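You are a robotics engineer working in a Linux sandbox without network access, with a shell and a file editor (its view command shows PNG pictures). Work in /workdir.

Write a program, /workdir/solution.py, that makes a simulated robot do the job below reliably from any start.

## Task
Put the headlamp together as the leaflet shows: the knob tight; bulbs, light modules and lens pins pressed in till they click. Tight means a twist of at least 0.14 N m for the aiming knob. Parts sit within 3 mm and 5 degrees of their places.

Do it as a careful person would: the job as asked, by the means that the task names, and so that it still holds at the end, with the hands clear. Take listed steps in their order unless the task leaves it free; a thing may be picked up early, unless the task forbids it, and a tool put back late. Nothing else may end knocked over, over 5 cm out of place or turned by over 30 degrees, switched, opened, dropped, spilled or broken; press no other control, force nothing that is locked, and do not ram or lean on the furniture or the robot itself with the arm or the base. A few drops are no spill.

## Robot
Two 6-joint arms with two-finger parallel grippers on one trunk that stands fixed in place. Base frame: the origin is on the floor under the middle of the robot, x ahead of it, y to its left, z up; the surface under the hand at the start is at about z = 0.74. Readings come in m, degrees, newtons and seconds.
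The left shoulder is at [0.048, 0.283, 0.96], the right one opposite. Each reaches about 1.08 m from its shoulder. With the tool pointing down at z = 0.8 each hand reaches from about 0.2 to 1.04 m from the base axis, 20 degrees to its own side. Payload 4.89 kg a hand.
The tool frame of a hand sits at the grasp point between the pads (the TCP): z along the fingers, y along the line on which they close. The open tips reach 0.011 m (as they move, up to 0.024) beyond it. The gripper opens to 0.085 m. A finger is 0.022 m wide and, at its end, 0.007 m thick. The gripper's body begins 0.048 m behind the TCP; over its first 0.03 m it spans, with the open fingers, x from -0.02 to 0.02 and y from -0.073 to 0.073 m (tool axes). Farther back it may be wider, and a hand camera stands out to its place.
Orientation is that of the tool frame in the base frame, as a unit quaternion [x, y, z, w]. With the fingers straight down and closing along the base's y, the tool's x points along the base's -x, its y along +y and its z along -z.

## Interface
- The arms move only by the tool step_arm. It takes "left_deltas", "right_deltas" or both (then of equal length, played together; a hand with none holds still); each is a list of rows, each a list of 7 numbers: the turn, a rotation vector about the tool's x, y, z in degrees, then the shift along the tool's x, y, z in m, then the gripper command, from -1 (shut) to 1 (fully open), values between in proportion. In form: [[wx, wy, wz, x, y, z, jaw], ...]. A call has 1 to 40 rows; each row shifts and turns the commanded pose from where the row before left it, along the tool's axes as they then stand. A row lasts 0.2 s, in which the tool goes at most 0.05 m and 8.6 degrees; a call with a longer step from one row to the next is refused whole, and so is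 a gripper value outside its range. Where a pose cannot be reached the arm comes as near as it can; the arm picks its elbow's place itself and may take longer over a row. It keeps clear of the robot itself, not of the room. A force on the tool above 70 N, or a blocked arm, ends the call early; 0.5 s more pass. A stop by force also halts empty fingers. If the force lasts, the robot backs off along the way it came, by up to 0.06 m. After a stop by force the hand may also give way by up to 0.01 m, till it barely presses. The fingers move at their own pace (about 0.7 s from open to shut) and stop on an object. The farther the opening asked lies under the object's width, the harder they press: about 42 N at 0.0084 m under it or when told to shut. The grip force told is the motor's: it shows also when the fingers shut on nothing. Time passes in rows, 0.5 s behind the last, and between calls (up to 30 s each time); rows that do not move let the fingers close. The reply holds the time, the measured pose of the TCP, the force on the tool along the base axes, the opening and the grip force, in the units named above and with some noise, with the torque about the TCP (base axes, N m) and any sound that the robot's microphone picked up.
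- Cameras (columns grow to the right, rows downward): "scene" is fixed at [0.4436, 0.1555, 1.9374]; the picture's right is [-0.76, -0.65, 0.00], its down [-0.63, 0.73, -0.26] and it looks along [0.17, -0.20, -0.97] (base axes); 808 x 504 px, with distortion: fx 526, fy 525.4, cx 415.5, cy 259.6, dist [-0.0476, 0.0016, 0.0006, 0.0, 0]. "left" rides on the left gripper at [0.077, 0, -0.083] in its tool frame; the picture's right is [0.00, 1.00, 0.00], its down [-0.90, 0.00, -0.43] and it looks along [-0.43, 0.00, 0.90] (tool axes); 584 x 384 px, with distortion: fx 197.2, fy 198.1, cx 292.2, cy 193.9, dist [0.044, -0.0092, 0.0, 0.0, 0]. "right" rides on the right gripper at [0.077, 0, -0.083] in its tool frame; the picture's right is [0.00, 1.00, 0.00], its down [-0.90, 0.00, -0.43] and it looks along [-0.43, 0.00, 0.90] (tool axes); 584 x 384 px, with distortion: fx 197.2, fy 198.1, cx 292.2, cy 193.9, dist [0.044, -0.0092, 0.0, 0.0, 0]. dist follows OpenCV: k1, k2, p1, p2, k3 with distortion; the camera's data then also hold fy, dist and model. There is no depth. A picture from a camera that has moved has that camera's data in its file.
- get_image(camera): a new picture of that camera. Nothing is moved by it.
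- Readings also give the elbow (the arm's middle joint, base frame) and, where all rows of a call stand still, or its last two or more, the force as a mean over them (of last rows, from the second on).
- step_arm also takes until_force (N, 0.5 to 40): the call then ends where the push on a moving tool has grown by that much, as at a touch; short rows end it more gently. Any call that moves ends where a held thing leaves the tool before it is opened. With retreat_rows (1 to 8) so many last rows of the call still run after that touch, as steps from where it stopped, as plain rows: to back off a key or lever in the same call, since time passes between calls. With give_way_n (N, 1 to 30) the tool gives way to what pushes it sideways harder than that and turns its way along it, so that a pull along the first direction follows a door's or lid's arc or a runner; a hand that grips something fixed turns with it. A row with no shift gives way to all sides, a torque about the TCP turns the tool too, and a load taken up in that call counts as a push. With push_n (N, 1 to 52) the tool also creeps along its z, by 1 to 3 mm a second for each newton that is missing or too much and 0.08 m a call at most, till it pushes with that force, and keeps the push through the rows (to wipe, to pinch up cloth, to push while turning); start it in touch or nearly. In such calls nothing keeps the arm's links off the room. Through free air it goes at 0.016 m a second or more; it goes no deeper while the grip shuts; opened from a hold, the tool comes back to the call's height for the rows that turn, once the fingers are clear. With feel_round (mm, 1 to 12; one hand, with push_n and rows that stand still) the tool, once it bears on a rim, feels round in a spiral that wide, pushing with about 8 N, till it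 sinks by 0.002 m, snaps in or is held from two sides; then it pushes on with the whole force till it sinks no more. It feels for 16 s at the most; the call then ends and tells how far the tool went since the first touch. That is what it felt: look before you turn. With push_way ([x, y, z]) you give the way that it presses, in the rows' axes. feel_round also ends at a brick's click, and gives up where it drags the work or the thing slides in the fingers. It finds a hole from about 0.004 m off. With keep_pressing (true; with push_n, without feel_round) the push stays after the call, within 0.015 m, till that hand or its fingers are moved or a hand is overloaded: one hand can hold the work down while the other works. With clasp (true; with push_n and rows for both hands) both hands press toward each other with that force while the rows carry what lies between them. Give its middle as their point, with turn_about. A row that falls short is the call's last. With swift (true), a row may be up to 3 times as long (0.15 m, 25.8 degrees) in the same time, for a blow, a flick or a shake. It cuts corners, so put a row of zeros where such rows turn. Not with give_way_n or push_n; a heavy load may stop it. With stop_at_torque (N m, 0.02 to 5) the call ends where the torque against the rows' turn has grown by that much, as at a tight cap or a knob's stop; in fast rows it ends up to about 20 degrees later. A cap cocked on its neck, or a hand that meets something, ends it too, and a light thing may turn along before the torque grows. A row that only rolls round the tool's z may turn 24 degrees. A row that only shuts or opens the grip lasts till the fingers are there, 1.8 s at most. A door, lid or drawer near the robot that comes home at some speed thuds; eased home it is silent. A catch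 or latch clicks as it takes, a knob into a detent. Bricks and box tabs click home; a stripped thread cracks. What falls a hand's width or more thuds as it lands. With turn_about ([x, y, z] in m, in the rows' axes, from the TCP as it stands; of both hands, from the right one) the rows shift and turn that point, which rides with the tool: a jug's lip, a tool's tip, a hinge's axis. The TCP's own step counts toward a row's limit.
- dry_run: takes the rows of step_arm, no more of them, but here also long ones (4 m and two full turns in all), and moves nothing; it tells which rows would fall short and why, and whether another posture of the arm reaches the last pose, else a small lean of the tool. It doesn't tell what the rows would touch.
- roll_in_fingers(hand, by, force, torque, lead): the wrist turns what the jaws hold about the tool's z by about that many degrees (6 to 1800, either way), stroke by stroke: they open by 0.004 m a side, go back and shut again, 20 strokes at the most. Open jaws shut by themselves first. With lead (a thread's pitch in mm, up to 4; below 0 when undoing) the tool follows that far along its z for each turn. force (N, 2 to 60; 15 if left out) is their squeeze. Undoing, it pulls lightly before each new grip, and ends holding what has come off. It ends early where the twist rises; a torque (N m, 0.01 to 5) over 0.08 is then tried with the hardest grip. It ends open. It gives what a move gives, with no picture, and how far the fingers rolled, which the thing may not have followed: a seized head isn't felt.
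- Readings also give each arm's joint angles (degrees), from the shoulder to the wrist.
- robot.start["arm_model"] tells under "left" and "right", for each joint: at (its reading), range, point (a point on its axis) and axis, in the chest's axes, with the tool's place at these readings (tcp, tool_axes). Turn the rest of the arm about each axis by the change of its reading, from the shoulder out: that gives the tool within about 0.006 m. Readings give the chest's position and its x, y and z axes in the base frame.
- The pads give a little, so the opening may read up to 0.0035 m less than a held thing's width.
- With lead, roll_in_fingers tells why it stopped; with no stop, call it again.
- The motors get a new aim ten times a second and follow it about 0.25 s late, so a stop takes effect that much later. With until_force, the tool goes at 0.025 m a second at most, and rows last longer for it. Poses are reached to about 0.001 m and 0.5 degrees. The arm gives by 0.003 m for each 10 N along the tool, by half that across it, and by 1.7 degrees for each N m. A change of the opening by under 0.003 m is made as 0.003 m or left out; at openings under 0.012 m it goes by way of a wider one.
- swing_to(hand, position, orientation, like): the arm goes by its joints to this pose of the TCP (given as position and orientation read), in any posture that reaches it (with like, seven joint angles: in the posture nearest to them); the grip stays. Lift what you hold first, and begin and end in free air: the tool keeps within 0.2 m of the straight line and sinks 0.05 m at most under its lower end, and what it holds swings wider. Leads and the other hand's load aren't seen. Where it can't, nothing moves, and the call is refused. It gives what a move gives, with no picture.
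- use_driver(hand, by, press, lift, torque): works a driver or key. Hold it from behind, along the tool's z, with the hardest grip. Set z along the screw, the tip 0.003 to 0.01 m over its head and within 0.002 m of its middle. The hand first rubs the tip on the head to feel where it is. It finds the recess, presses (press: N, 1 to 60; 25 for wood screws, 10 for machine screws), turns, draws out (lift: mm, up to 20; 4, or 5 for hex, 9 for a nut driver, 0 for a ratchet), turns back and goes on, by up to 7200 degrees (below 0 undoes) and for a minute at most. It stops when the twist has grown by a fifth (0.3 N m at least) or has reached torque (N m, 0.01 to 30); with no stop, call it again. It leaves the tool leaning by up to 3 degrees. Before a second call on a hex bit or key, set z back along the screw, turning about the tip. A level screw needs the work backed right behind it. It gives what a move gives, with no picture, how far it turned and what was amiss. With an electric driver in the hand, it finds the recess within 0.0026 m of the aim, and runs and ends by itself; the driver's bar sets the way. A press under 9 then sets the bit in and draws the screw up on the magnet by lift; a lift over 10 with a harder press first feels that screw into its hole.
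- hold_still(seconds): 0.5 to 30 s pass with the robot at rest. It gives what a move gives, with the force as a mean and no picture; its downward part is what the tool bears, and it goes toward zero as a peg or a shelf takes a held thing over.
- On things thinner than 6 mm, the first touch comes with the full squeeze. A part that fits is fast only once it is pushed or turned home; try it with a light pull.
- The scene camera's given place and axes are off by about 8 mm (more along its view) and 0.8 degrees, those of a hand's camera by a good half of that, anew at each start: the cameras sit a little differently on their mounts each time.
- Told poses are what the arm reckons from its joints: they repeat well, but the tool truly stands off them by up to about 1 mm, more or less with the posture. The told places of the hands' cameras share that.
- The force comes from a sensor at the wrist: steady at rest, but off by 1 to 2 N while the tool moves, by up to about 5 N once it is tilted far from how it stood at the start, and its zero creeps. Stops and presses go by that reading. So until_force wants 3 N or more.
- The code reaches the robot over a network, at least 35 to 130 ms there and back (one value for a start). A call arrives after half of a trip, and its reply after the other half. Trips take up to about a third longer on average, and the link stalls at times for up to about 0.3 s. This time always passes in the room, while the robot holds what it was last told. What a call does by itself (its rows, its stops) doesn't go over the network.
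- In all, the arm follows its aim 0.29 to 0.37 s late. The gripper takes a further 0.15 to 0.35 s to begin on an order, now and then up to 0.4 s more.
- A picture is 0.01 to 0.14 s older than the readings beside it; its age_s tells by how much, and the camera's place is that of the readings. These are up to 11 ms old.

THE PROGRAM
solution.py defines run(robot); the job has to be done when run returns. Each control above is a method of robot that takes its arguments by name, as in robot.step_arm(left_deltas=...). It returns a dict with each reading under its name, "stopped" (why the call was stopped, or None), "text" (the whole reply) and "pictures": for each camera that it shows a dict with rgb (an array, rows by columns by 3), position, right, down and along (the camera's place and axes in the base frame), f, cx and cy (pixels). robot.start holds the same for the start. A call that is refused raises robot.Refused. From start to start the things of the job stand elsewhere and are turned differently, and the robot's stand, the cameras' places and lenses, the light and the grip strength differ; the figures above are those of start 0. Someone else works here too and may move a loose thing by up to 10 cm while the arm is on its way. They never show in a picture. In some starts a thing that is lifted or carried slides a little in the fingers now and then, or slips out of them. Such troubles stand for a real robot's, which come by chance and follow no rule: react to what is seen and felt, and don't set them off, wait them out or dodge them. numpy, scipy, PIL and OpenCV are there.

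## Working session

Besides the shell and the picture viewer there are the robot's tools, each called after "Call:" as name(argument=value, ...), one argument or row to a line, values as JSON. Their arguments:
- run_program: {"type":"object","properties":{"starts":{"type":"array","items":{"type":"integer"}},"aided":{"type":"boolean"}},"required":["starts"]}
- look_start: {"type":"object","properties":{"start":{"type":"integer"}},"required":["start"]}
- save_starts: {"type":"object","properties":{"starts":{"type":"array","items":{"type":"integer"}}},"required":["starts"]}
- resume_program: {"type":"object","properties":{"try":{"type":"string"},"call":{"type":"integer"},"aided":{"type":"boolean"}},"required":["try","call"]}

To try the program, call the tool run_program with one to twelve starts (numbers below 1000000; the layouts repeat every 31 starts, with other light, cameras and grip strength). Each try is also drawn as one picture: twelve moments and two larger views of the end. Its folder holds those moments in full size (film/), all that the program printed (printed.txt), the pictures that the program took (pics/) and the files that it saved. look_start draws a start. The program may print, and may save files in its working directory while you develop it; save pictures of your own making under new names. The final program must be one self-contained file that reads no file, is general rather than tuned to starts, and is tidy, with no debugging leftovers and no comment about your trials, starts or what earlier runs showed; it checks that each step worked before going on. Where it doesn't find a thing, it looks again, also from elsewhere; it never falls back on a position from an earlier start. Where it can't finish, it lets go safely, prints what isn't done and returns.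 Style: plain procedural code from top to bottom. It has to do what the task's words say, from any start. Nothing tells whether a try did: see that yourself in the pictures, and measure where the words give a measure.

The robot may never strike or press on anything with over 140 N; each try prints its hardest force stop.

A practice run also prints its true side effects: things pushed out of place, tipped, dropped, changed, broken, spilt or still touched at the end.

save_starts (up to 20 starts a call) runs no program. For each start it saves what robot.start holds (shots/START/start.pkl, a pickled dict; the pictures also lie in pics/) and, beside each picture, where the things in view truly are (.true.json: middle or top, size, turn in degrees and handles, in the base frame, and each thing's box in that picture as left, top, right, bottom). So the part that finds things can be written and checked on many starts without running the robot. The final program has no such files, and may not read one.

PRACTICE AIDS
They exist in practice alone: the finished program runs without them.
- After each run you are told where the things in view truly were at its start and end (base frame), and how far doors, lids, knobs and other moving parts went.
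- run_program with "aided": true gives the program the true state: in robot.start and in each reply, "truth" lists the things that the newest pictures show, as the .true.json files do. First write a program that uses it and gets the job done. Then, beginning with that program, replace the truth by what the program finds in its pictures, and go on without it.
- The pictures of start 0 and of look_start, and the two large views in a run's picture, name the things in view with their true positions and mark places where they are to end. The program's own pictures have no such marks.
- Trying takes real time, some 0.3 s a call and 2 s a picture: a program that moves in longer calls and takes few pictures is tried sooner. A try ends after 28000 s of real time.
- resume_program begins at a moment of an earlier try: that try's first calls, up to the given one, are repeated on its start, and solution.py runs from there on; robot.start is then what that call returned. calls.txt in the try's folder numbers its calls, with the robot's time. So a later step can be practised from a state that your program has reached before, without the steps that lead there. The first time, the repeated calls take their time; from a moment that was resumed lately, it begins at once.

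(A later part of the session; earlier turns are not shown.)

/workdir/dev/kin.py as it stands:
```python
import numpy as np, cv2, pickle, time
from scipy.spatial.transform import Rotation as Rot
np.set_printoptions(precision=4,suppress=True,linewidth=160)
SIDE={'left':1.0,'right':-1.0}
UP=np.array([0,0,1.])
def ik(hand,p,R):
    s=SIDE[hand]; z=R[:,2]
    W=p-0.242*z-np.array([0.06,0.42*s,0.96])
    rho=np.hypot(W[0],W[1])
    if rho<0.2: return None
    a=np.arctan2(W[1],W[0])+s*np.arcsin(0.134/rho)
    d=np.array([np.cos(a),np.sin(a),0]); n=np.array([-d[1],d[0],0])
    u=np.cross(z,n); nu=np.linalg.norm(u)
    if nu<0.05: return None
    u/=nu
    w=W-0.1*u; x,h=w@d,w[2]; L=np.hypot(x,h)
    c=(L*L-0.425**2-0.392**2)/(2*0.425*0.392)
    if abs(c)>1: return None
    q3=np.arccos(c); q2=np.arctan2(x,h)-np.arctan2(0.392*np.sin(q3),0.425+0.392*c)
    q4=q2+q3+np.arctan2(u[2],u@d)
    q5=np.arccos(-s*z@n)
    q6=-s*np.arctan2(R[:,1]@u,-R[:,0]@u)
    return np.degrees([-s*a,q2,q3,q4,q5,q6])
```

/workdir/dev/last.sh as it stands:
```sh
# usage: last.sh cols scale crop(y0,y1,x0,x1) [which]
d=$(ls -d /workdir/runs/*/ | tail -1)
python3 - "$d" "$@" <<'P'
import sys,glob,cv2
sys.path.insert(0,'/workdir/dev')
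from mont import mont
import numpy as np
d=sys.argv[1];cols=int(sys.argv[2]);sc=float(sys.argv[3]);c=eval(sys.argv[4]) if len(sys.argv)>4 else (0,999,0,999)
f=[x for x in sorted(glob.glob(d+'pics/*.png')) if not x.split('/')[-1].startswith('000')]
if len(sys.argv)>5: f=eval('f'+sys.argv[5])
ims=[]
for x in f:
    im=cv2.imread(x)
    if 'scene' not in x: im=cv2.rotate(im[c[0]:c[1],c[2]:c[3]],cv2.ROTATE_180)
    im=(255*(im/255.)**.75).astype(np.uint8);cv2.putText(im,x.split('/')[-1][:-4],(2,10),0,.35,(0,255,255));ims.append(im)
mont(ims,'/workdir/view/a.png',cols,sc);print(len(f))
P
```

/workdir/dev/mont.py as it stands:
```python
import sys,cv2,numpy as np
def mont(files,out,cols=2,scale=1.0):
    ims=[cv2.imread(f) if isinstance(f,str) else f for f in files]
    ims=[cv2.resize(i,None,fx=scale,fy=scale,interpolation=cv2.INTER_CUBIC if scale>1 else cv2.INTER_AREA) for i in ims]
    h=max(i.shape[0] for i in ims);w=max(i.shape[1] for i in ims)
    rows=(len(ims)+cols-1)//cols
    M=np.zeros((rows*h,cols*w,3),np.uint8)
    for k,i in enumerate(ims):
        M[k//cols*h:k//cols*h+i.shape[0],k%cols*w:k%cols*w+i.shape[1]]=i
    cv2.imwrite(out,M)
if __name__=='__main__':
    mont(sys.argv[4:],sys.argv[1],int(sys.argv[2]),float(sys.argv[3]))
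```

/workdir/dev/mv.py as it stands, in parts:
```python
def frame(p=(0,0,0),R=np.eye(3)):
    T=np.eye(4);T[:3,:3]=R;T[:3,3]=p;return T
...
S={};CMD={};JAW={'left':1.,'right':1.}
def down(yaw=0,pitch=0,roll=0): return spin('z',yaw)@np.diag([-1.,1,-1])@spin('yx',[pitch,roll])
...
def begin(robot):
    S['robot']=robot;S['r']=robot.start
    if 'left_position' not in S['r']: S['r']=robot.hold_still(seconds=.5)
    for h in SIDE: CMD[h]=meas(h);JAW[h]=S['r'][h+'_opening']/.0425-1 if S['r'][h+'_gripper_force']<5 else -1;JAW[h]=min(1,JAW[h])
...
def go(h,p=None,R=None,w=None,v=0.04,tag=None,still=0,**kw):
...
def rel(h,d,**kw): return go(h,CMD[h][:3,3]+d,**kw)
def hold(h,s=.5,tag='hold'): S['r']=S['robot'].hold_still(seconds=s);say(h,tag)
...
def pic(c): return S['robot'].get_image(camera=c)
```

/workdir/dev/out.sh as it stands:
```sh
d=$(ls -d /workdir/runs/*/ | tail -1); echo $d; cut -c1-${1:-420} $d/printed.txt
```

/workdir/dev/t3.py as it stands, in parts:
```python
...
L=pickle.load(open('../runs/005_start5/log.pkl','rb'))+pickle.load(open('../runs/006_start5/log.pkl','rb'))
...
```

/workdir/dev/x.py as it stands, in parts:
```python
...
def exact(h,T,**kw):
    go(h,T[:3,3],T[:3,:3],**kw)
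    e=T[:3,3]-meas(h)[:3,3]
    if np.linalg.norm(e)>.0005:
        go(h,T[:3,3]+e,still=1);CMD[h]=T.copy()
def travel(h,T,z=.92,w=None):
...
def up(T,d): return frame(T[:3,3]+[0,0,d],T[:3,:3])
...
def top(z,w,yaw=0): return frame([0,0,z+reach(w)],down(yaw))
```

```bash
cd /workdir; sh dev/out.sh 330 | grep -v travel | head -50; sh dev/last.sh 5 1.2 "(110,384,150,440)" '[1:]'
```

```text
/workdir/runs/012_start5/
down       t590.7 p[710.8 220.8 763.6] e[0.2 0.2 0.1] [-0.2 -0.  -0. ] F[0.1, 0.1, 0.5] T[-0.03, 0.0, -0.01] w72.4 g0.0
shut       t593.0 p[710.8 220.5 764.8] e[ 0.2 -0.1  1.3] [0.  0.  0.1] F[-1.0, -0.2, 3.4] T[0.07, -0.02, -0.01] w0.0 g37.9
lift       t594.4 p[710.7 220.6 813.6] e[0.1 0.  0.1] [-0.2 -0.  -0. ] F[-0.5, -0.8, 0.0] T[0.11, -0.09, 0.0] w0.0 g37.6
lay        t606.8 p[619.2 550.  764.5] e[-0.8  0.  -0.5] [-0.2 -0.  -0. ] F[-0.8, -0.3, 2.1] T[0.01, -0.06, -0.01] w0.0 g38.2
open       t608.5 p[619.2 549.8 764.1] e[-0.8 -0.2 -0.9] [-0.2 -0.  -0. ] F[-0.2, -0.6, 0.7] T[0.07, -0.06, 0.0] w74.8 g0.2
centre     t618.0 p[620.3 549.5 764.5] e[ 0.3 -0.5  4. ] [0.  0.1 0.1] F[-3.4, -1.8, 10.3] T[0.03, 0.0, -0.02] w0.0 g40.3
z3         t623.8 p[620.3 549.5 764.4] e[ 0.3 -0.5  1.9] [0.1 0.  0.1] F[-1.3, -0.7, 6.9] T[0.02, 0.04, 0.01] w0.0 g35.8
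z5         t629.9 p[620.  550.1 764.5] e[0.  0.1 0. ] [0.1 0.  0.1] F[-0.6, -0.5, 1.4] T[0.09, -0.07, -0.01] w0.0 g38.2
z7         t634.3 p[620.1 550.2 766.5] e[0.1 0.2 0. ] [0.1 0.  0.1] F[-0.7, -0.4, 0.5] T[0.07, -0.13, 0.0] w0.0 g40.0
z9         t638.8 p[619.9 550.3 768.7] e[-0.1  0.3  0.2] [0.1 0.1 0.1] F[-0.6, -0.2, 0.5] T[0.04, -0.1, -0.01] w0.0 g37.9
z11        t643.0 p[620.  549.8 770.6] e[ 0.  -0.2  0.1] [0.  0.1 0.1] F[-1.0, -0.4, 0.7] T[0.05, -0.15, -0.01] w0.0 g36.3
z13        t647.5 p[619.9 549.9 772.3] e[-0.1 -0.1 -0.2] [0.  0.1 0.1] F[-0.6, 0.2, 0.0] T[-0.01, -0.08, 0.0] w0.0 g35.8
z16        t651.8 p[619.9 549.7 775.4] e[-0.1 -0.3 -0.1] [0.  0.1 0.1] F[-0.7, -0.7, 0.3] T[0.1, -0.11, 0.0] w0.0 g40.2
z20        t656.2 p[619.9 550.  779.7] e[-0.1  0.   0.2] [0.  0.  0.1] F[-0.6, -0.6, 0.7] T[0.07, -0.09, -0.01] w0.0 g40.0
down       t671.8 p[620.3 550.4 764. ] e[0.3 0.4 0.5] [-0.1  0.1  0.2] F[-0.6, -0.6, 1.0] T[0.08, -0.09, 0.0] w70.0 g0.0
shut       t673.7 p[620.2 549.6 764.6] e[ 0.2 -0.4  1.1] [0.  0.1 0.2] F[-0.8, -0.7, 2.2] T[0.08, -0.07, 0.0] w0.0 g40.8
lift       t675.0 p[620.3 550.2 814. ] e[0.3 0.2 0.5] [0.  0.1 0.2] F[-0.4, -0.5, 0.4] T[0.06, -0.07, -0.02] w0.0 g40.4
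over       t682.1 p[722.3 142.6 848.6] e[ 1.  -0.9 17.1] [-0.1 -0.9  0.2] F[-11.8, 1.1, 69.6] T[0.17, 0.29, 0.0] w0.0 g39.8
touch      t683.1 p[723.  142.5 849. ] e[ 1.7 -1.  27.5] [-0.1 -0.8  0.2] F[-2.2, -0.7, 6.2] T[0.1, -0.06, -0.01] w0.0 g40.0 stops so far: 1, the hardest at 74 N stopped in row 3 (left hand): the force on the tool passed its limit at 74 N (the readings are from after the stop); the commanded pose is now the measured one
left 0.0275214329463922
feel       t700.0 p[723.8 141.1 848.8] e[ 0.8 -1.4 -0.2] [ 0.1 -0.9  0.2] F[-2.5, 1.8, 7.8] T[0.13, -0.03, 0.01] w0.0 g40.1 the left tool went since the first touch: [-0.0002, -0.0019, -0.0003] stops so far: 1, the hardest at 74 N
left 0.02732143294639222
open       t702.2 p[723.9 141.2 848.5] e[ 0.1  0.1 -0.3] [-0.1 -0.8  0.2] F[-1.1, -0.5, 0.6] T[0.07, -0.16, 0.02] w63.6 g0.0 stops so far: 1, the hardest at 74 N
hold       t705.4 p[721.7 140.8 905.2] e[-2.1 -0.3 -3.6] [-0.1 -0.8  0.2] F[-0.8, -0.5, 0.3] T[0.08, -0.11, -0.02] w63.6 g0.0 stops so far: 1, the hardest at 74 N
down       t715.2 p[495.4  69.1 775.3] e[ 0.6  0.1 -0.3] [-0.2 -0.7  0.3] F[-0.4, -0.5, 0.8] T[0.06, -0.07, -0.01] w58.4 g0.0 stops so far: 1, the hardest at 74 N
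shut       t717.4 p[495.2  69.1 775.4] e[ 0.4  0.1 -0.2] [-0.2 -0.7  0.3] F[-1.0, -0.3, 0.8] T[0.03, -0.15, 0.01] w46.1 g49.3 stops so far: 1, the hardest at 74 N
lift       t718.6 p[494.2  68.8 825.4] e[-0.6 -0.2 -0.2] [-0.2 -0.8  0.3] F[-0.2, -0.4, 0.5] T[0.05, -0.04, -0.01] w0.0 g24.5 stops so far: 1, the hardest at 74 N stopped in row 3 (left hand): the held thing left the tool; the commanded pose is now the measured one
hold       t720.2 p[494.2  68.8 825.4] e[0. 0. 0.] [-0.2 -0.8  0.3] F[-0.5, -0.6, 0.6] T[0.09, -0.06, 0.0] w0.0 g39.4 stops so far: 1, the hardest at 74 N
over       t725.8 p[669.  70. 851.] e[-0.5  0.5  0.4] [-0.2 -0.8  0.3] F[-0.5, -0.6, 0.6] T[0.08, -0.08, 0.01] w0.0 g40.3 stops so far: 1, the hardest at 74 N
touch      t729.0 p[670.   70.  829.1] e[0.5 0.5 0.5] [-0.2 -0.8  0.3] F[-0.3, 0.0, 0.7] T[0.0, -0.05, 0.01] w0.0 g40.3 stops so far: 1, the hardest at 74 N
left 0.0004573696447351949
open       t730.8 p[670.   70.  829.1] e[0.5 0.5 0.5] [-0.2 -0.8  0.3] F[-0.4, -0.1, 0.8] T[0.01, -0.06, -0.01] w53.2 g0.0 stops so far: 1, the hardest at 74 N
hold       t739.4 p[ 450.3 -449.5  950. ] e[0.2 0.  0.1] [0. 0. 0.] F[-0.5, -0.2, -0.5] T[0.08, -0.07, -0.02] w35.6 g0.1 stops so far: 1, the hardest at 74 N
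down       t746.2 p[ 625.  -325.7  778.4] e[-0.2 -0.4  0.1] [0.  0.1 0.2] F[0.0, -0.1, 0.3] T[0.05, 0.01, 0.0] w35.6 g0.1 stops so far: 1, the hardest at 74 N
shut       t747.7 p[ 624.9 -325.6  778.4] e[-0.3 -0.3  0.1] [0.  0.1 0.2] F[-1.6, -0.1, 2.4] T[0.0, -0.01, 0.06] w23.9 g49.9 stops so far: 1, the hardest at 74 N
lift       t749.0 p[ 625.2 -325.7  828. ] e[-0.  -0.4 -0.3] [-0.2  0.3  0.2] F[-0.5, 0.0, -2.0] T[-0.11, 0.07, -0.04] w23.9 g49.7 stops so far: 1, the hardest at 74 N
hold       t750.6 p[ 625.2 -325.9  828.4] e[-0.  -0.6  0.1] [0.1 0.3 0.2] F[0.0, 0.0, -1.8] T[-0.13, 0.14, -0.03] w23.9 g49.4 stops so far: 1, the hardest at 74 N
over       t759.2 p[625.6  -0.4 839. ] e[ 0.4 -0.1 -0.3] [0.  0.1 0.1] F[0.1, -0.1, -2.2] T[-0.09, 0.16, 0.0] w23.9 g49.4 stops so far: 1, the hardest at 74 N
touch      t761.5 p[624.9  -0.6 825. ] e[-0.3 -0.3 -0.3] [0.  0.1 0.1] F[-0.2, 0.0, -2.3] T[-0.1, 0.1, -0.01] w23.9 g50.3 stops so far: 1, the hardest at 74 N
left -0.0003314274283428009
open       t762.9 p[625.   -0.5 824.8] e[-0.2 -0.2 -0.5] [0.  0.1 0.1] F[-0.1, -0.4, 0.0] T[0.07, -0.04, -0.01] w30.4 g0.2 stops so far: 1, the hardest at 74 N
down       t776.4 p[ 822.3 -219.2  766.5] e[-0.3  0.1 -0.1] [-0.2  0.1 -0. ] F[1.6, -1.9, 1.6] T[0.25, 0.31, 0.16] w30.4 g0.0 stops so far: 1, the hardest at 74 N
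shut       t777.9 p[ 822.3 -219.2  766.4] e[-0.3  0.1 -0.2] [-0.2  0.1 -0. ] F[1.2, -2.0, 1.7] T[0.26, 0.28, 0.19] w16.0 g50.0 stops so far: 1, the hardest at 74 N
lift       t779.2 p[ 822.2 -219.   816.5] e[-0.4  0.3 -0.1] [-0.2  0.1 -0. ] F[1.3, -2.1, 1.4] T[0.26, 0.26, 0.19] w16.0 g49.6 stops so far: 1, the hardest at 74 N
STOP       t788.9 p[ 481.3 -195.7  795.4] e[-0.3  0.6 -0.6] [ 0.2 -0.  -0.2] F[1.6, -2.1, 1.8] T[0.22, 0.34, 0.24] w0.0 g40.0 stops so far: 1, the hardest at 74 N stopped in row 7 (right hand): the held thing left the tool; the commanded pose is now the measured one
over       t790.0 p[ 481.4 -196.9  796.6] e[-0.2 -0.6  0.6] [ 0.2 -0.  -0.2] F[1.4, -2.3, 1.6] T[0.25, 0.29, 0.25] w0.0 g40.0 stops so far: 1, the hardest at 74 N
touch      t791.5 p[ 480.9 -196.7  793.8] e[-0.7 -0.4 15.8] [ 0.2 -0.  -0.2] F[1.4, -1.8, 1.6] T[0.2, 0.33, 0.22] w0.0 g40.8 stops so far: 1, the hardest at 74 N stopped in row 5 (right hand): the force on the tool changed by as much as was asked; the commanded pose now lies on the row's line, as far along as the tool got
left 0.01579250634902829
feel       t796.1 p[ 477.9 -197.8  790.6] e[-3.  -1.1 -3.2] [ 0.6 -0.5 -0.1] F[-2.2, -1.1, 6.7] T[0.21, 0.23, 0.2] w0.0 g39.7 the right tool went since the first touch: [-0.003, -0.0014, -0.0031] stops so far: 2, the hardest at 74 N stopped in row 9 (right hand): the force on the tool passed its limit at 71 N (the readings are f
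19
```

View /workdir/view/a.png

```text
read_image /workdir/view/a.png failed: ret.returncode=1, ret.stderr=b'convert: the picture is 4850x2420 pixels; each side may be at most 4096\n'
```

```bash
cd /workdir; ls runs/012_start5/pics/*.png | xargs -n1 basename | tr '\n' ' '; sed -i 's/^for x in f:/f=[x for x in f if "scene" not in x]\nfor x in f:/' dev/last.sh; sh dev/last.sh 5 1.15 "(110,384,150,440)" '[1:]'; cat runs/012_start5/calls.txt | sed -n 245,270p | tr '\n' ';'
```

```text
307_left.png 349_left.png 357_left.png 363_left.png 366_left.png 369_left.png 380_left.png 386_left.png 388_left.png 391_left.png 402_right.png 406_scene.png 407_left.png 412_right.png 414_right.png 417_right.png 426_right.png 432_right.png 436_right.png 439_right.png 18
245 554.4 s get_image;246 555.7 s step_arm;247 557.0 s step_arm;248 557.1 s get_image;249 558.0 s step_arm;250 560.1 s step_arm;251 561.8 s step_arm;252 563.9 s step_arm;253 565.0 s step_arm;254 566.8 s step_arm;255 568.9 s step_arm;256 570.2 s step_arm;257 570.3 s get_image;258 571.6 s step_arm;259 574.7 s step_arm;260 576.4 s step_arm;261 577.5 s step_arm;262 577.6 s get_image;263 579.5 s step_arm;264 579.6 s get_image;265 581.5 s step_arm;266 582.9 s step_arm;267 583.8 s step_arm;268 586.9 s step_arm;269 589.0 s step_arm;270 590.7 s step_arm;
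```

View /workdir/view/a.png

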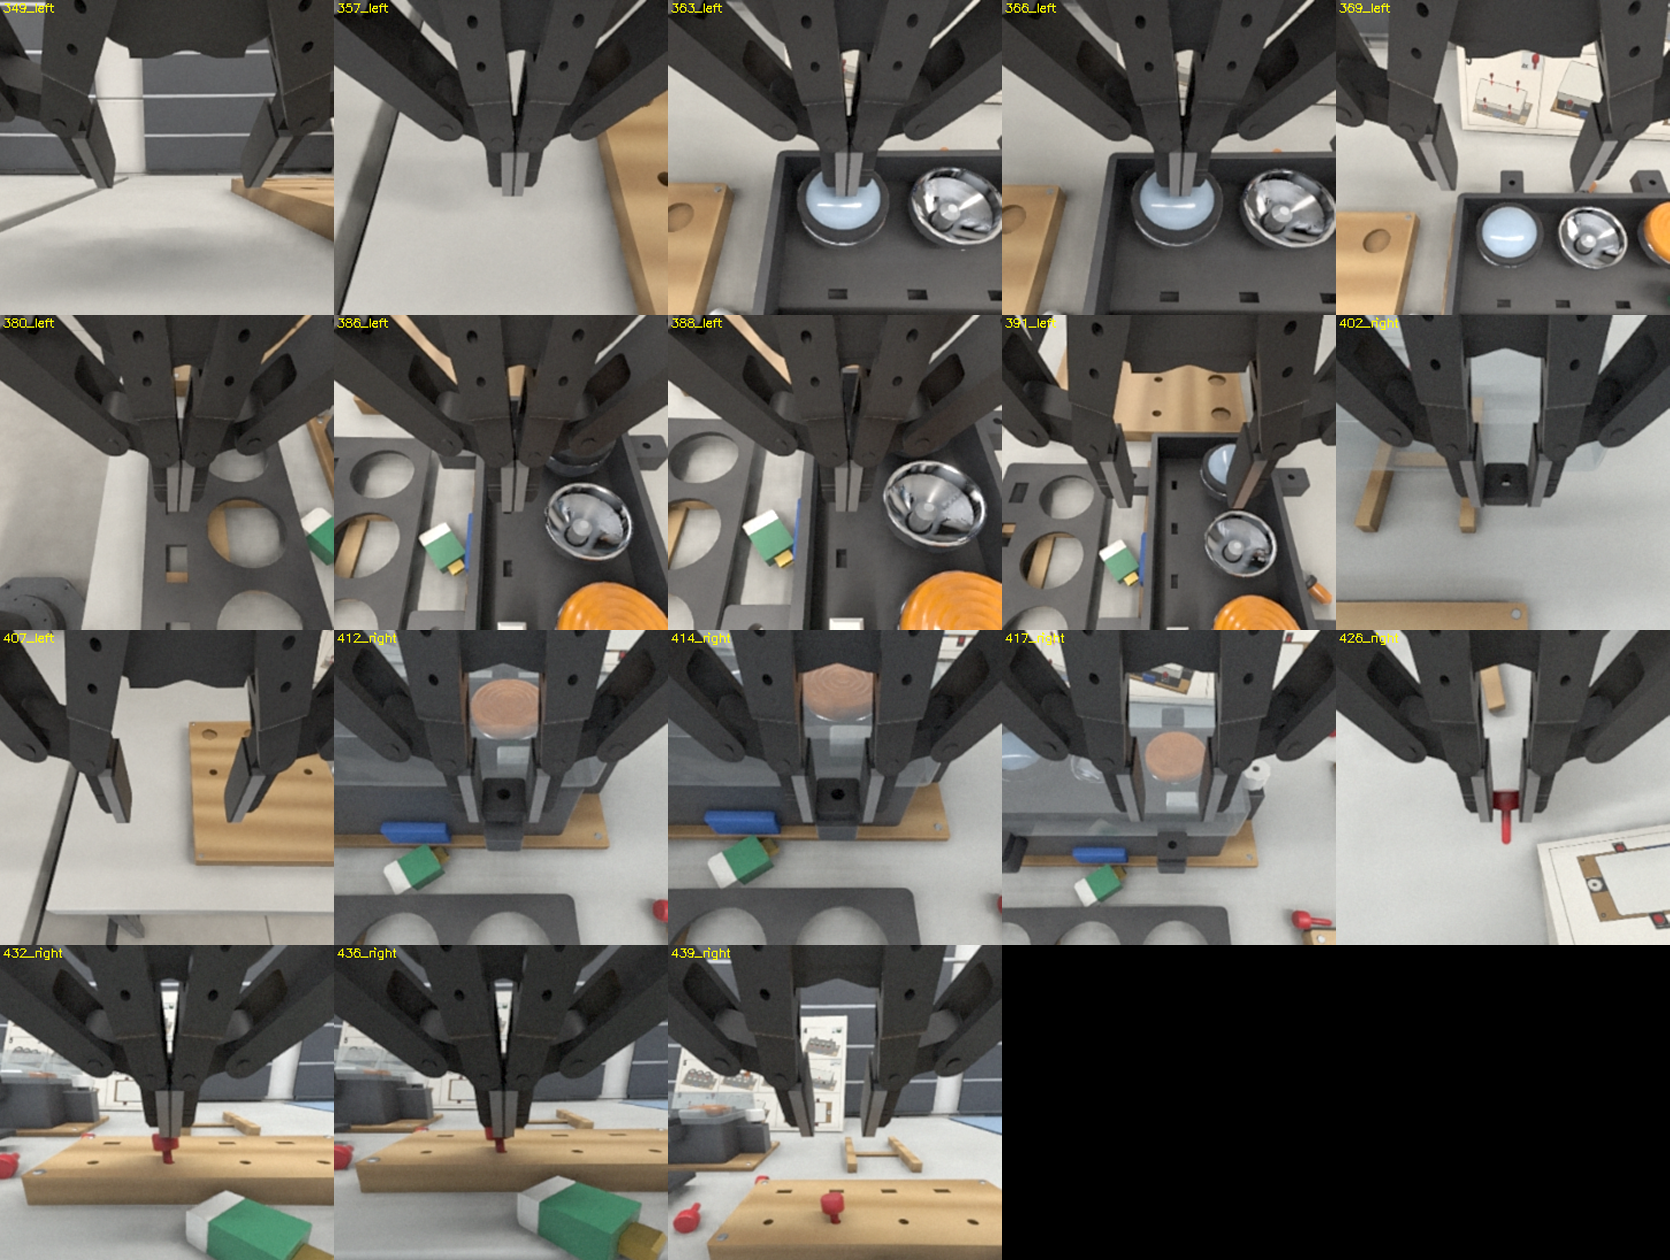

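```bash
cd /workdir
grep -n "" runs/012_start5/calls.txt | sed -n 325,345p | tr '\n' ';'
cat > dev/e10.py <<'E'
def run(robot):
    begin(robot);h='left'
    go(h,R=down(0))
    for dz,w in((0,0),(0,.043),(-.002,0),(-.002,.043),(0,0),(-.004,0)):
        print('variant',dz,w)
        T=frame([.5296,.0690,.754])@frame([-.0355,0,0])@top(dz,.046,90)
        travel(h,T,z=.83,w=.058);exact(h,up(T,.02),v=.02);go(h,T[:3,3],v=.005,until_force=5,tag='down');go(h,w=w,tag='shut');pic(h)
        for i in range(3): rel(h,[0,0,.004],v=.004,tag='lift')
        pic(h);hold(h,5)
        if S['r'][h+'_opening']>.03: go(h,T[:3,3],v=.003,until_force=4,tag='back')
        go(h,w=.058,tag='open')
E
cat dev/kin.py dev/mv.py dev/x.py dev/e10.py > solution.py; grep get_image runs/012_start5/calls.txt | tail -20 | tr '\n' ';'
```

```text
325:325 682.1 s step_arm;326:326 682.2 s get_image;327:327 683.1 s step_arm;328:328 700.0 s step_arm;329:329 700.1 s get_image;330:330 702.2 s step_arm;331:331 703.8 s step_arm;332:332 703.8 s get_image;333:333 705.4 s hold_still;334:334 706.3 s step_arm;335:335 708.5 s step_arm;336:336 710.2 s step_arm;337:337 712.3 s step_arm;338:338 713.5 s step_arm;339:339 715.2 s step_arm;340:340 717.4 s step_arm;341:341 718.6 s step_arm;342:342 718.6 s get_image;343:343 720.2 s hold_still;344:344 721.5 s step_arm;345:345 723.2 s step_arm;273 594.4 s get_image;313 663.1 s get_image;321 675.1 s get_image;326 682.2 s get_image;329 700.1 s get_image;332 703.8 s get_image;342 718.6 s get_image;348 725.9 s get_image;350 729.0 s get_image;353 732.4 s get_image;364 749.1 s get_image;368 753.9 s get_image;369 753.9 s get_image;374 759.2 s get_image;376 761.6 s get_image;379 764.5 s get_image;388 779.2 s get_image;394 790.0 s get_image;397 796.1 s get_image;400 798.8 s get_image;
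```

Call:
resume_program(
  try="012_start5",
  call=333,
)

```text
start 5: the program ran to its end; ended at 826 s after 83 calls; force stops 1, the hardest at 74 N; side effects: none; picture: runs/013_start5/film.png
truly, at the start (base frame, m): reflector bowl middle [0.552, 0.509, 0.758], turned 137.0 degrees; reflector bowl middle [0.821, 0.336, 0.758], turned -69.0 degrees; reflector bowl middle [0.673, 0.529, 0.758], turned -82.0 degrees; projector lens middle [0.715, 0.222, 0.763], turned -99.0 degrees; amber cover middle [0.474, 0.222, 0.748], turned 130.0 degrees; headlamp mask middle [0.53, 0.07, 0.756], turned -90.0 degrees; polished headlamp lens middle [0.705, -0.255, 0.77], turned -90.0 degrees; white bulb middle [0.651, 0.224, 0.75], turned 44.0 degrees; white bulb middle [0.472, 0.433, 0.748], turned -103.0 degrees; amber bulb middle [0.805, 0.047, 0.748], turned -108.0 degrees; running light module middle [0.449, -0.305, 0.747], turned 174.0 degrees; running light module middle [0.615, 0.068, 0.747], turned -144.0 degrees; running light module middle [0.441, -0.228, 0.747], turned 133.0 degrees; running light module middle [0.447, -0.147, 0.747], turned -97.0 degrees; lens pin middle [0.844, -0.224, 0.748], turned -14.0 degrees; lens pin middle [0.582, -0.129, 0.748], turned -95.0 degrees
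truly, at the end (base frame, m): reflector bowl middle [0.723, 0.143, 0.786], turned -133.0 degrees; reflector bowl middle [0.722, 0.07, 0.786], turned -69.0 degrees; reflector bowl middle [0.722, -0.004, 0.786], turned 7.0 degrees; projector lens middle [0.723, 0.143, 0.811], turned -9.0 degrees; amber cover middle [0.722, -0.003, 0.805], turned -140.0 degrees; headlamp mask middle [0.531, 0.07, 0.756], turned -90.0 degrees; polished headlamp lens middle [0.705, -0.255, 0.77], turned -90.0 degrees; white bulb middle [0.651, 0.224, 0.75], turned 44.0 degrees; white bulb middle [0.722, 0.07, 0.776], turned 169.0 degrees; amber bulb middle [0.805, 0.047, 0.748], turned -108.0 degrees; running light module middle [0.449, -0.305, 0.747], turned 174.0 degrees; running light module middle [0.615, 0.068, 0.747], turned -144.0 degrees; running light module middle [0.441, -0.228, 0.747], turned 133.0 degrees; running light module middle [0.67, -0.009, 0.79], turned 90.0 degrees; lens pin middle [0.844, -0.224, 0.748], turned -14.0 degrees; lens pin middle [0.582, -0.129, 0.748], turned -95.0 degrees
.1 -0.4  0.4] [-0.2  0.2  0.2] F[-0.6, -0.9, 1.2] T[0.07, -0.13, -0.03] w46.1 g49.3 stops so far: 1, the hardest at 74 N
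lift       t794.8 p[493.9  68.8 779.4] e[-0.2 -0.2 -0.4] [-0.2  0.2  0.2] F[-0.7, -0.7, -0.5] T[0.12, -0.08, -0.01] w46.1 g49.7 stops so far: 1, the hardest at 74 N
lift       t795.9 p[494.   69.  783.9] e[-0.1  0.   0.1] [-0.2  0.2  0.2] F[-0.9, -0.6, -0.3] T[0.1, -0.11, 0.0] w46.1 g49.1 stops so far: 1, the hardest at 74 N
lift       t797.0 p[494.   68.9 788.3] e[-0.1 -0.1  0.5] [-0.2  0.2  0.2] F[-0.6, -0.7, -0.4] T[0.1, -0.06, -0.02] w46.1 g49.2 stops so far: 1, the hardest at 74 N
hold       t802.8 p[494.   68.9 788.3] e[-0.1 -0.1  0.5] [-0.2  0.2  0.2] F[-0.9, -0.5, -0.4] T[0.07, -0.11, -0.02] w46.1 g49.0 stops so far: 1, the hardest at 74 N
back       t804.5 p[494.   68.9 776.6] e[-0.1 -0.1  0.8] [-0.2  0.2  0.2] F[0.0, -0.3, 0.3] T[0.05, 0.02, 0.0] w46.1 g49.7 stops so far: 1, the hardest at 74 N
open       t805.8 p[494.   68.9 776.6] e[-0.1 -0.1  0.8] [-0.2  0.2  0.2] F[-0.3, -0.2, 1.2] T[0.04, -0.06, -0.01] w58.4 g0.0 stops so far: 1, the hardest at 74 N
variant -0.004 0
travel [ 25.  29. 114. 143.  90. 115.] [ 25.  30. 114. 144.  90. 115.]
down       t811.8 p[494.5  68.7 771.8] e[ 0.4 -0.3  0. ] [-0.2  0.2  0.2] F[-0.8, -0.9, 0.9] T[0.13, -0.13, -0.02] w58.4 g0.1 stops so far: 1, the hardest at 74 N
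shut       t814.0 p[494.3  68.8 772. ] e[ 0.2 -0.2  0.2] [-0.2 -0.1  0.2] F[-0.6, -0.3, 1.0] T[0.04, -0.06, -0.01] w46.1 g49.2 stops so far: 1, the hardest at 74 N
lift       t815.2 p[493.9  69.  775.8] e[-0.2  0.   0. ] [-0.1 -0.2  0.2] F[-0.5, -0.6, -0.7] T[0.11, -0.06, -0.01] w46.1 g50.0 stops so far: 1, the hardest at 74 N
lift       t816.3 p[494.   68.8 779.7] e[-0.1 -0.2 -0.1] [-0.1 -0.2  0.2] F[-0.8, -0.6, 0.0] T[0.1, -0.08, -0.02] w46.1 g49.3 stops so far: 1, the hardest at 74 N
lift       t817.4 p[494.2  68.8 784.1] e[ 0.1 -0.2  0.3] [-0.1 -0.2  0.2] F[-0.4, -0.4, -0.3] T[0.06, -0.04, -0.03] w46.1 g49.3 stops so far: 1, the hardest at 74 N
hold       t823.0 p[494.1  68.8 784. ] e[ 0.  -0.2  0.2] [-0.1 -0.2  0.2] F[-0.5, -0.6, -0.2] T[0.1, -0.05, -0.02] w46.1 g49.1 stops so far: 1, the hardest at 74 N
back       t824.7 p[494.3  68.9 772.2] e[ 0.2 -0.1  0.4] [-0.1 -0.2  0.2] F[-0.4, -0.7, -0.2] T[0.09, -0.02, -0.01] w46.1 g49.1 stops so far: 1, the hardest at 74 N
open       t826.0 p[494.2  68.9 771.9] e[ 0.1 -0.1  0.1] [-0.1 -0.2  0.2] F[-0.4, -0.7, 0.9] T[0.09, -0.06, -0.01] w58.0 g0.0 stops so far: 1, the hardest at 74 N
```

```bash
cd /workdir; sh dev/out.sh 150 | grep -E "variant|shut|hold|left the" ; sh dev/last.sh 4 1.3 "(150,384,150,440)" '[1:9]'
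```

```text
variant 0 0
shut       t717.1 p[494.   69.1 775.8] e[-0.1  0.1  0. ] [-0.1 -0.1 -0.2] F[-0.4, -0.2, 0.8] T[0.0, -0.07, -0.01] w46.1 g48.9 stops so far: 1, the har
hold       t726.3 p[494.   68.7 787.3] e[-0.1 -0.3 -0.5] [-0.2  0.  -0.2] F[0.0, -0.6, -0.6] T[0.09, 0.02, -0.01] w46.1 g49.4 stops so far: 1, the har
variant 0 0.043
shut       t736.2 p[494.   68.5 776.1] e[-0.1 -0.5  0.3] [-0.2  0.  -0.2] F[-0.6, -0.6, 0.5] T[0.08, -0.07, 0.01] w46.1 g19.1 stops so far: 1, the har
hold       t745.2 p[494.1  68.6 787.6] e[ 0.  -0.4 -0.2] [-0.1  0.1 -0.2] F[-0.5, -0.3, -0.3] T[0.05, -0.04, -0.01] w46.1 g19.7 stops so far: 1, the h
variant -0.002 0
shut       t755.3 p[494.8  68.7 773.5] e[ 0.7 -0.3 -0.3] [-0.2  0.1 -0.3] F[-0.6, -0.5, 1.2] T[0.06, -0.08, 0.0] w46.1 g48.8 stops so far: 1, the hard
hold       t764.3 p[494.2  68.7 785.6] e[ 0.1 -0.3 -0.2] [-0.2  0.1 -0.3] F[-0.1, -0.3, -0.6] T[0.05, 0.0, -0.02] w46.1 g48.9 stops so far: 1, the har
variant -0.002 0.043
shut       t774.6 p[494.5  68.6 774.1] e[ 0.4 -0.4  0.3] [-0.2  0.1  0.3] F[-0.4, -0.6, 1.1] T[0.0, -0.15, -0.03] w46.3 g19.3 stops so far: 1, the har
hold       t783.5 p[494.2  68.7 786.4] e[ 0.1 -0.3  0.6] [-0.2  0.1  0.2] F[-0.5, -0.4, -0.8] T[0.07, -0.06, -0.02] w46.3 g19.1 stops so far: 1, the h
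variant 0 0
shut       t793.6 p[494.2  68.6 776.2] e[ 0.1 -0.4  0.4] [-0.2  0.2  0.2] F[-0.6, -0.9, 1.2] T[0.07, -0.13, -0.03] w46.1 g49.3 stops so far: 1, the ha
hold       t802.8 p[494.   68.9 788.3] e[-0.1 -0.1  0.5] [-0.2  0.2  0.2] F[-0.9, -0.5, -0.4] T[0.07, -0.11, -0.02] w46.1 g49.0 stops so far: 1, the h
variant -0.004 0
shut       t814.0 p[494.3  68.8 772. ] e[ 0.2 -0.2  0.2] [-0.2 -0.1  0.2] F[-0.6, -0.3, 1.0] T[0.04, -0.06, -0.01] w46.1 g49.2 stops so far: 1, the ha
hold       t823.0 p[494.1  68.8 784. ] e[ 0.  -0.2  0.2] [-0.1 -0.2  0.2] F[-0.5, -0.6, -0.2] T[0.1, -0.05, -0.02] w46.1 g49.1 stops so far: 1, the ha
8
```

View /workdir/view/a.png

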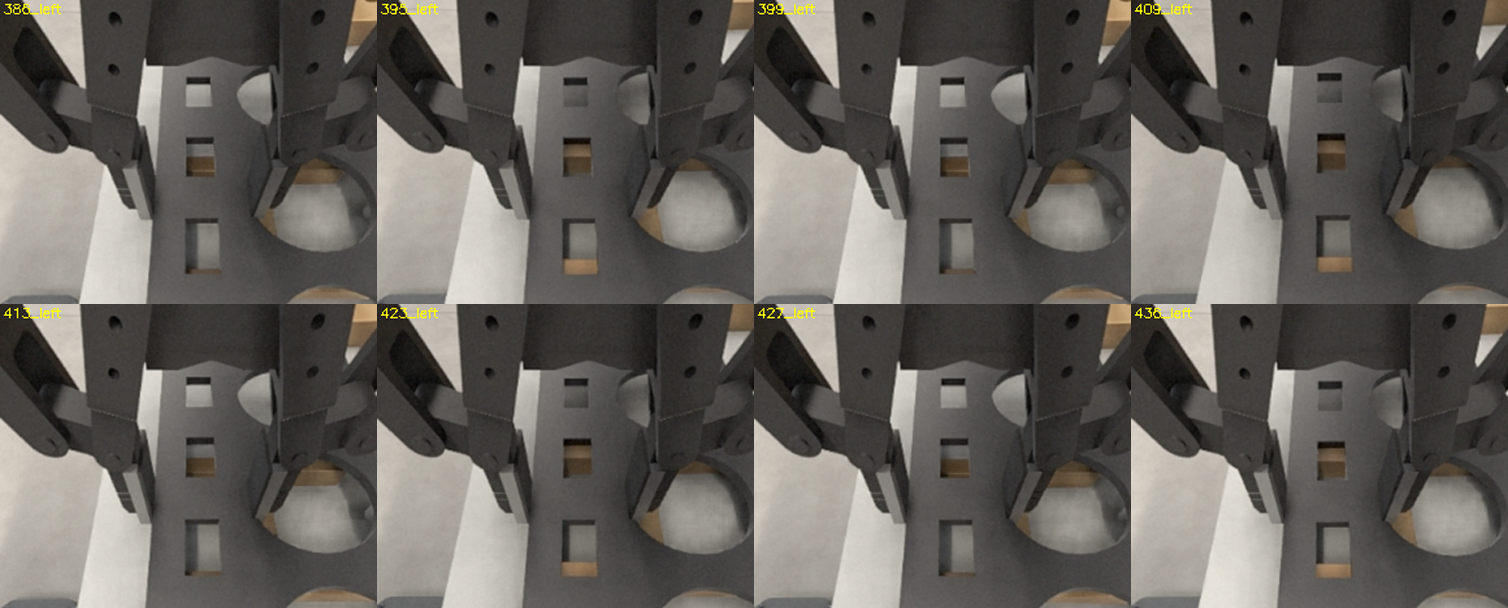

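```bash
cd /workdir
cd dev; python3 - <<'E'
from mont import mont
import cv2
ims=[]
for s in(0,9,10,22,24,30):
    for c in('scene','left','right'):
        im=cv2.imread(f'../shots/{s}/pics/000_{c}.png');ims.append(cv2.resize(im,(540,345),interpolation=cv2.INTER_AREA))
mont(ims,'../view/a.png',3)
E
```

```text
(no output)
```

View /workdir/view/a.png

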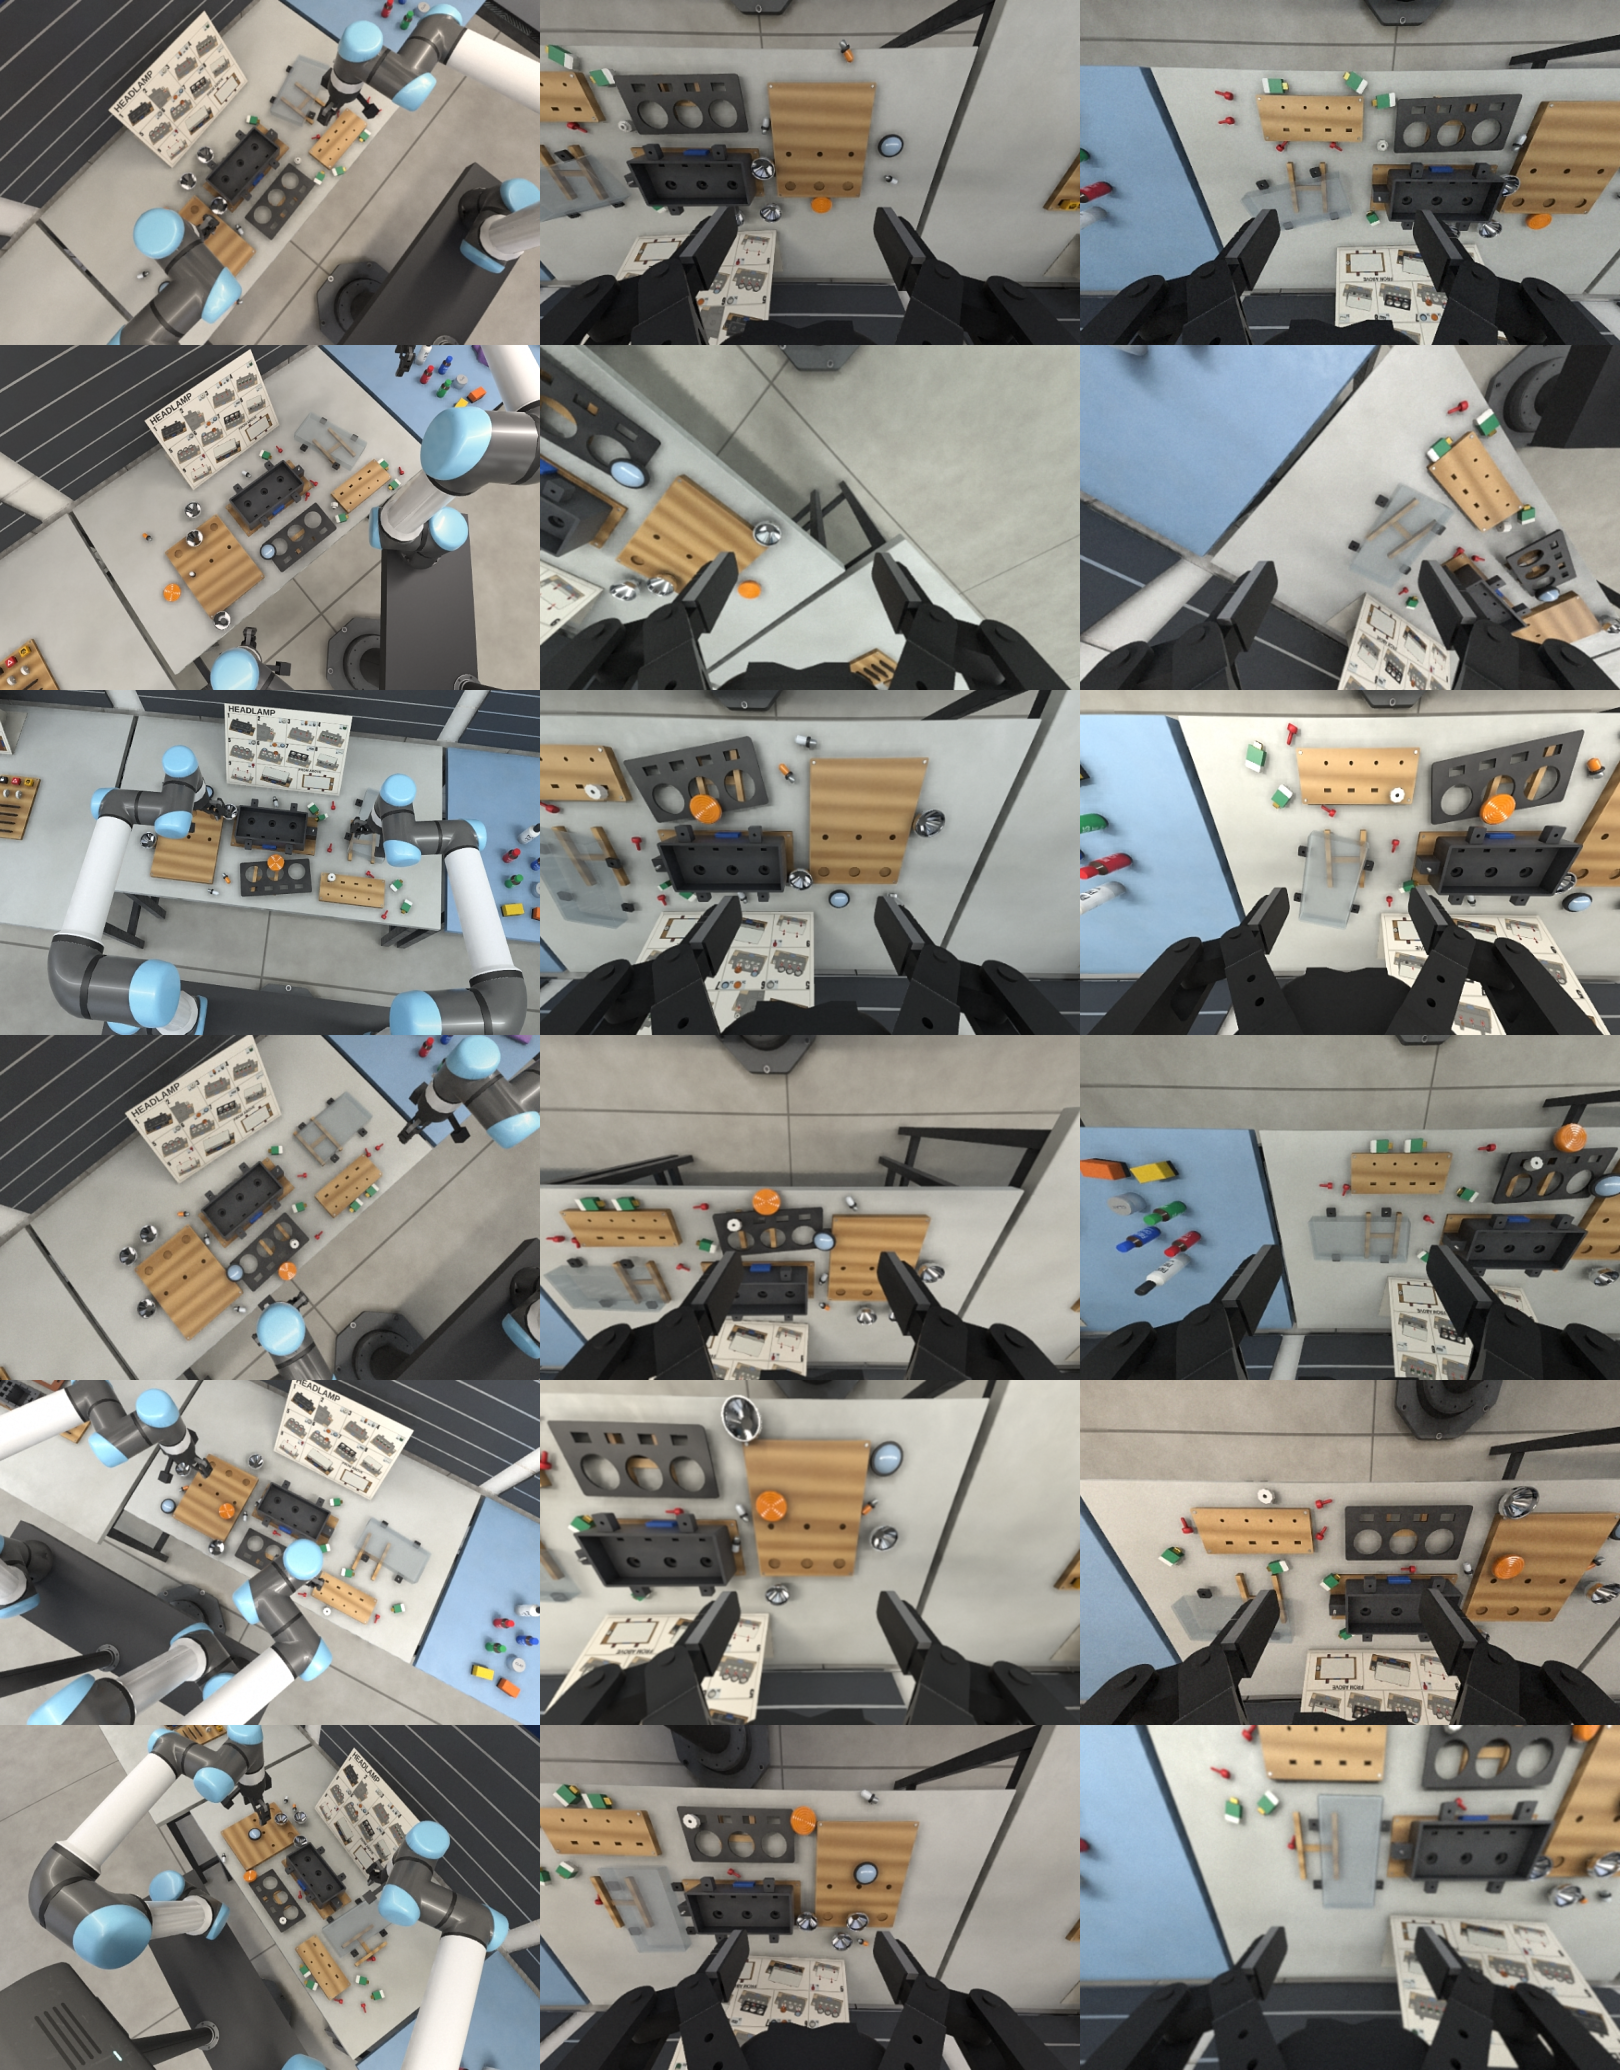

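```bash
cd /workdir/dev; python3 - <<'E'
from t3 import *
C=pickle.load(open('g4.pkl','rb'));C=C[1] if isinstance(C,tuple) else C
print([(i,p['tag'],p['cam']) for i,p in enumerate(L) if i<51 and p['tag'] not in('housing',)])
s=pickle.load(open('../shots/5/start.pkl','rb'))
ims=[cv2.resize(s['pictures']['scene']['rgb'][:,:,::-1],None,fx=1.4,fy=1.4)]+[cv2.resize(L[i]['rgb'][:,:,::-1],None,fx=1.4,fy=1.4) for i in(23,24)]
mont(ims,'../view/a.png',2)
E
```

```text
[(0, 'scene', 'scene'), (15, 'mask', 'left'), (16, 'mask', 'left'), (17, 'mask', 'left'), (18, 'mask', 'left'), (19, 'lboard', 'left'), (20, 'lboard', 'left'), (21, 'lboard', 'left'), (22, 'lboard', 'left'), (23, 'leaflet', 'left'), (24, 'leaflet', 'left'), (25, 'lens', 'right'), (26, 'lens', 'right'), (27, 'lens', 'right'), (28, 'lens', 'right'), (29, 'lens', 'right'), (30, 'lens', 'right'), (31, 'lens', 'right'), (32, 'rboard', 'right'), (33, 'rboard', 'right'), (34, 'rboard', 'right'), (35, 'rboard', 'right'), (39, 'gripper', 'right'), (40, 'own', 'left'), (41, 'gripper', 'right'), (42, 'own', 'left'), (43, 'gripper', 'right'), (44, 'own', 'left'), (45, 'gripper', 'right'), (46, 'own', 'left'), (47, 'gripper', 'right'), (48, 'gripper', 'right'), (49, 'gripper', 'right'), (50, 'gripper', 'right')]
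```

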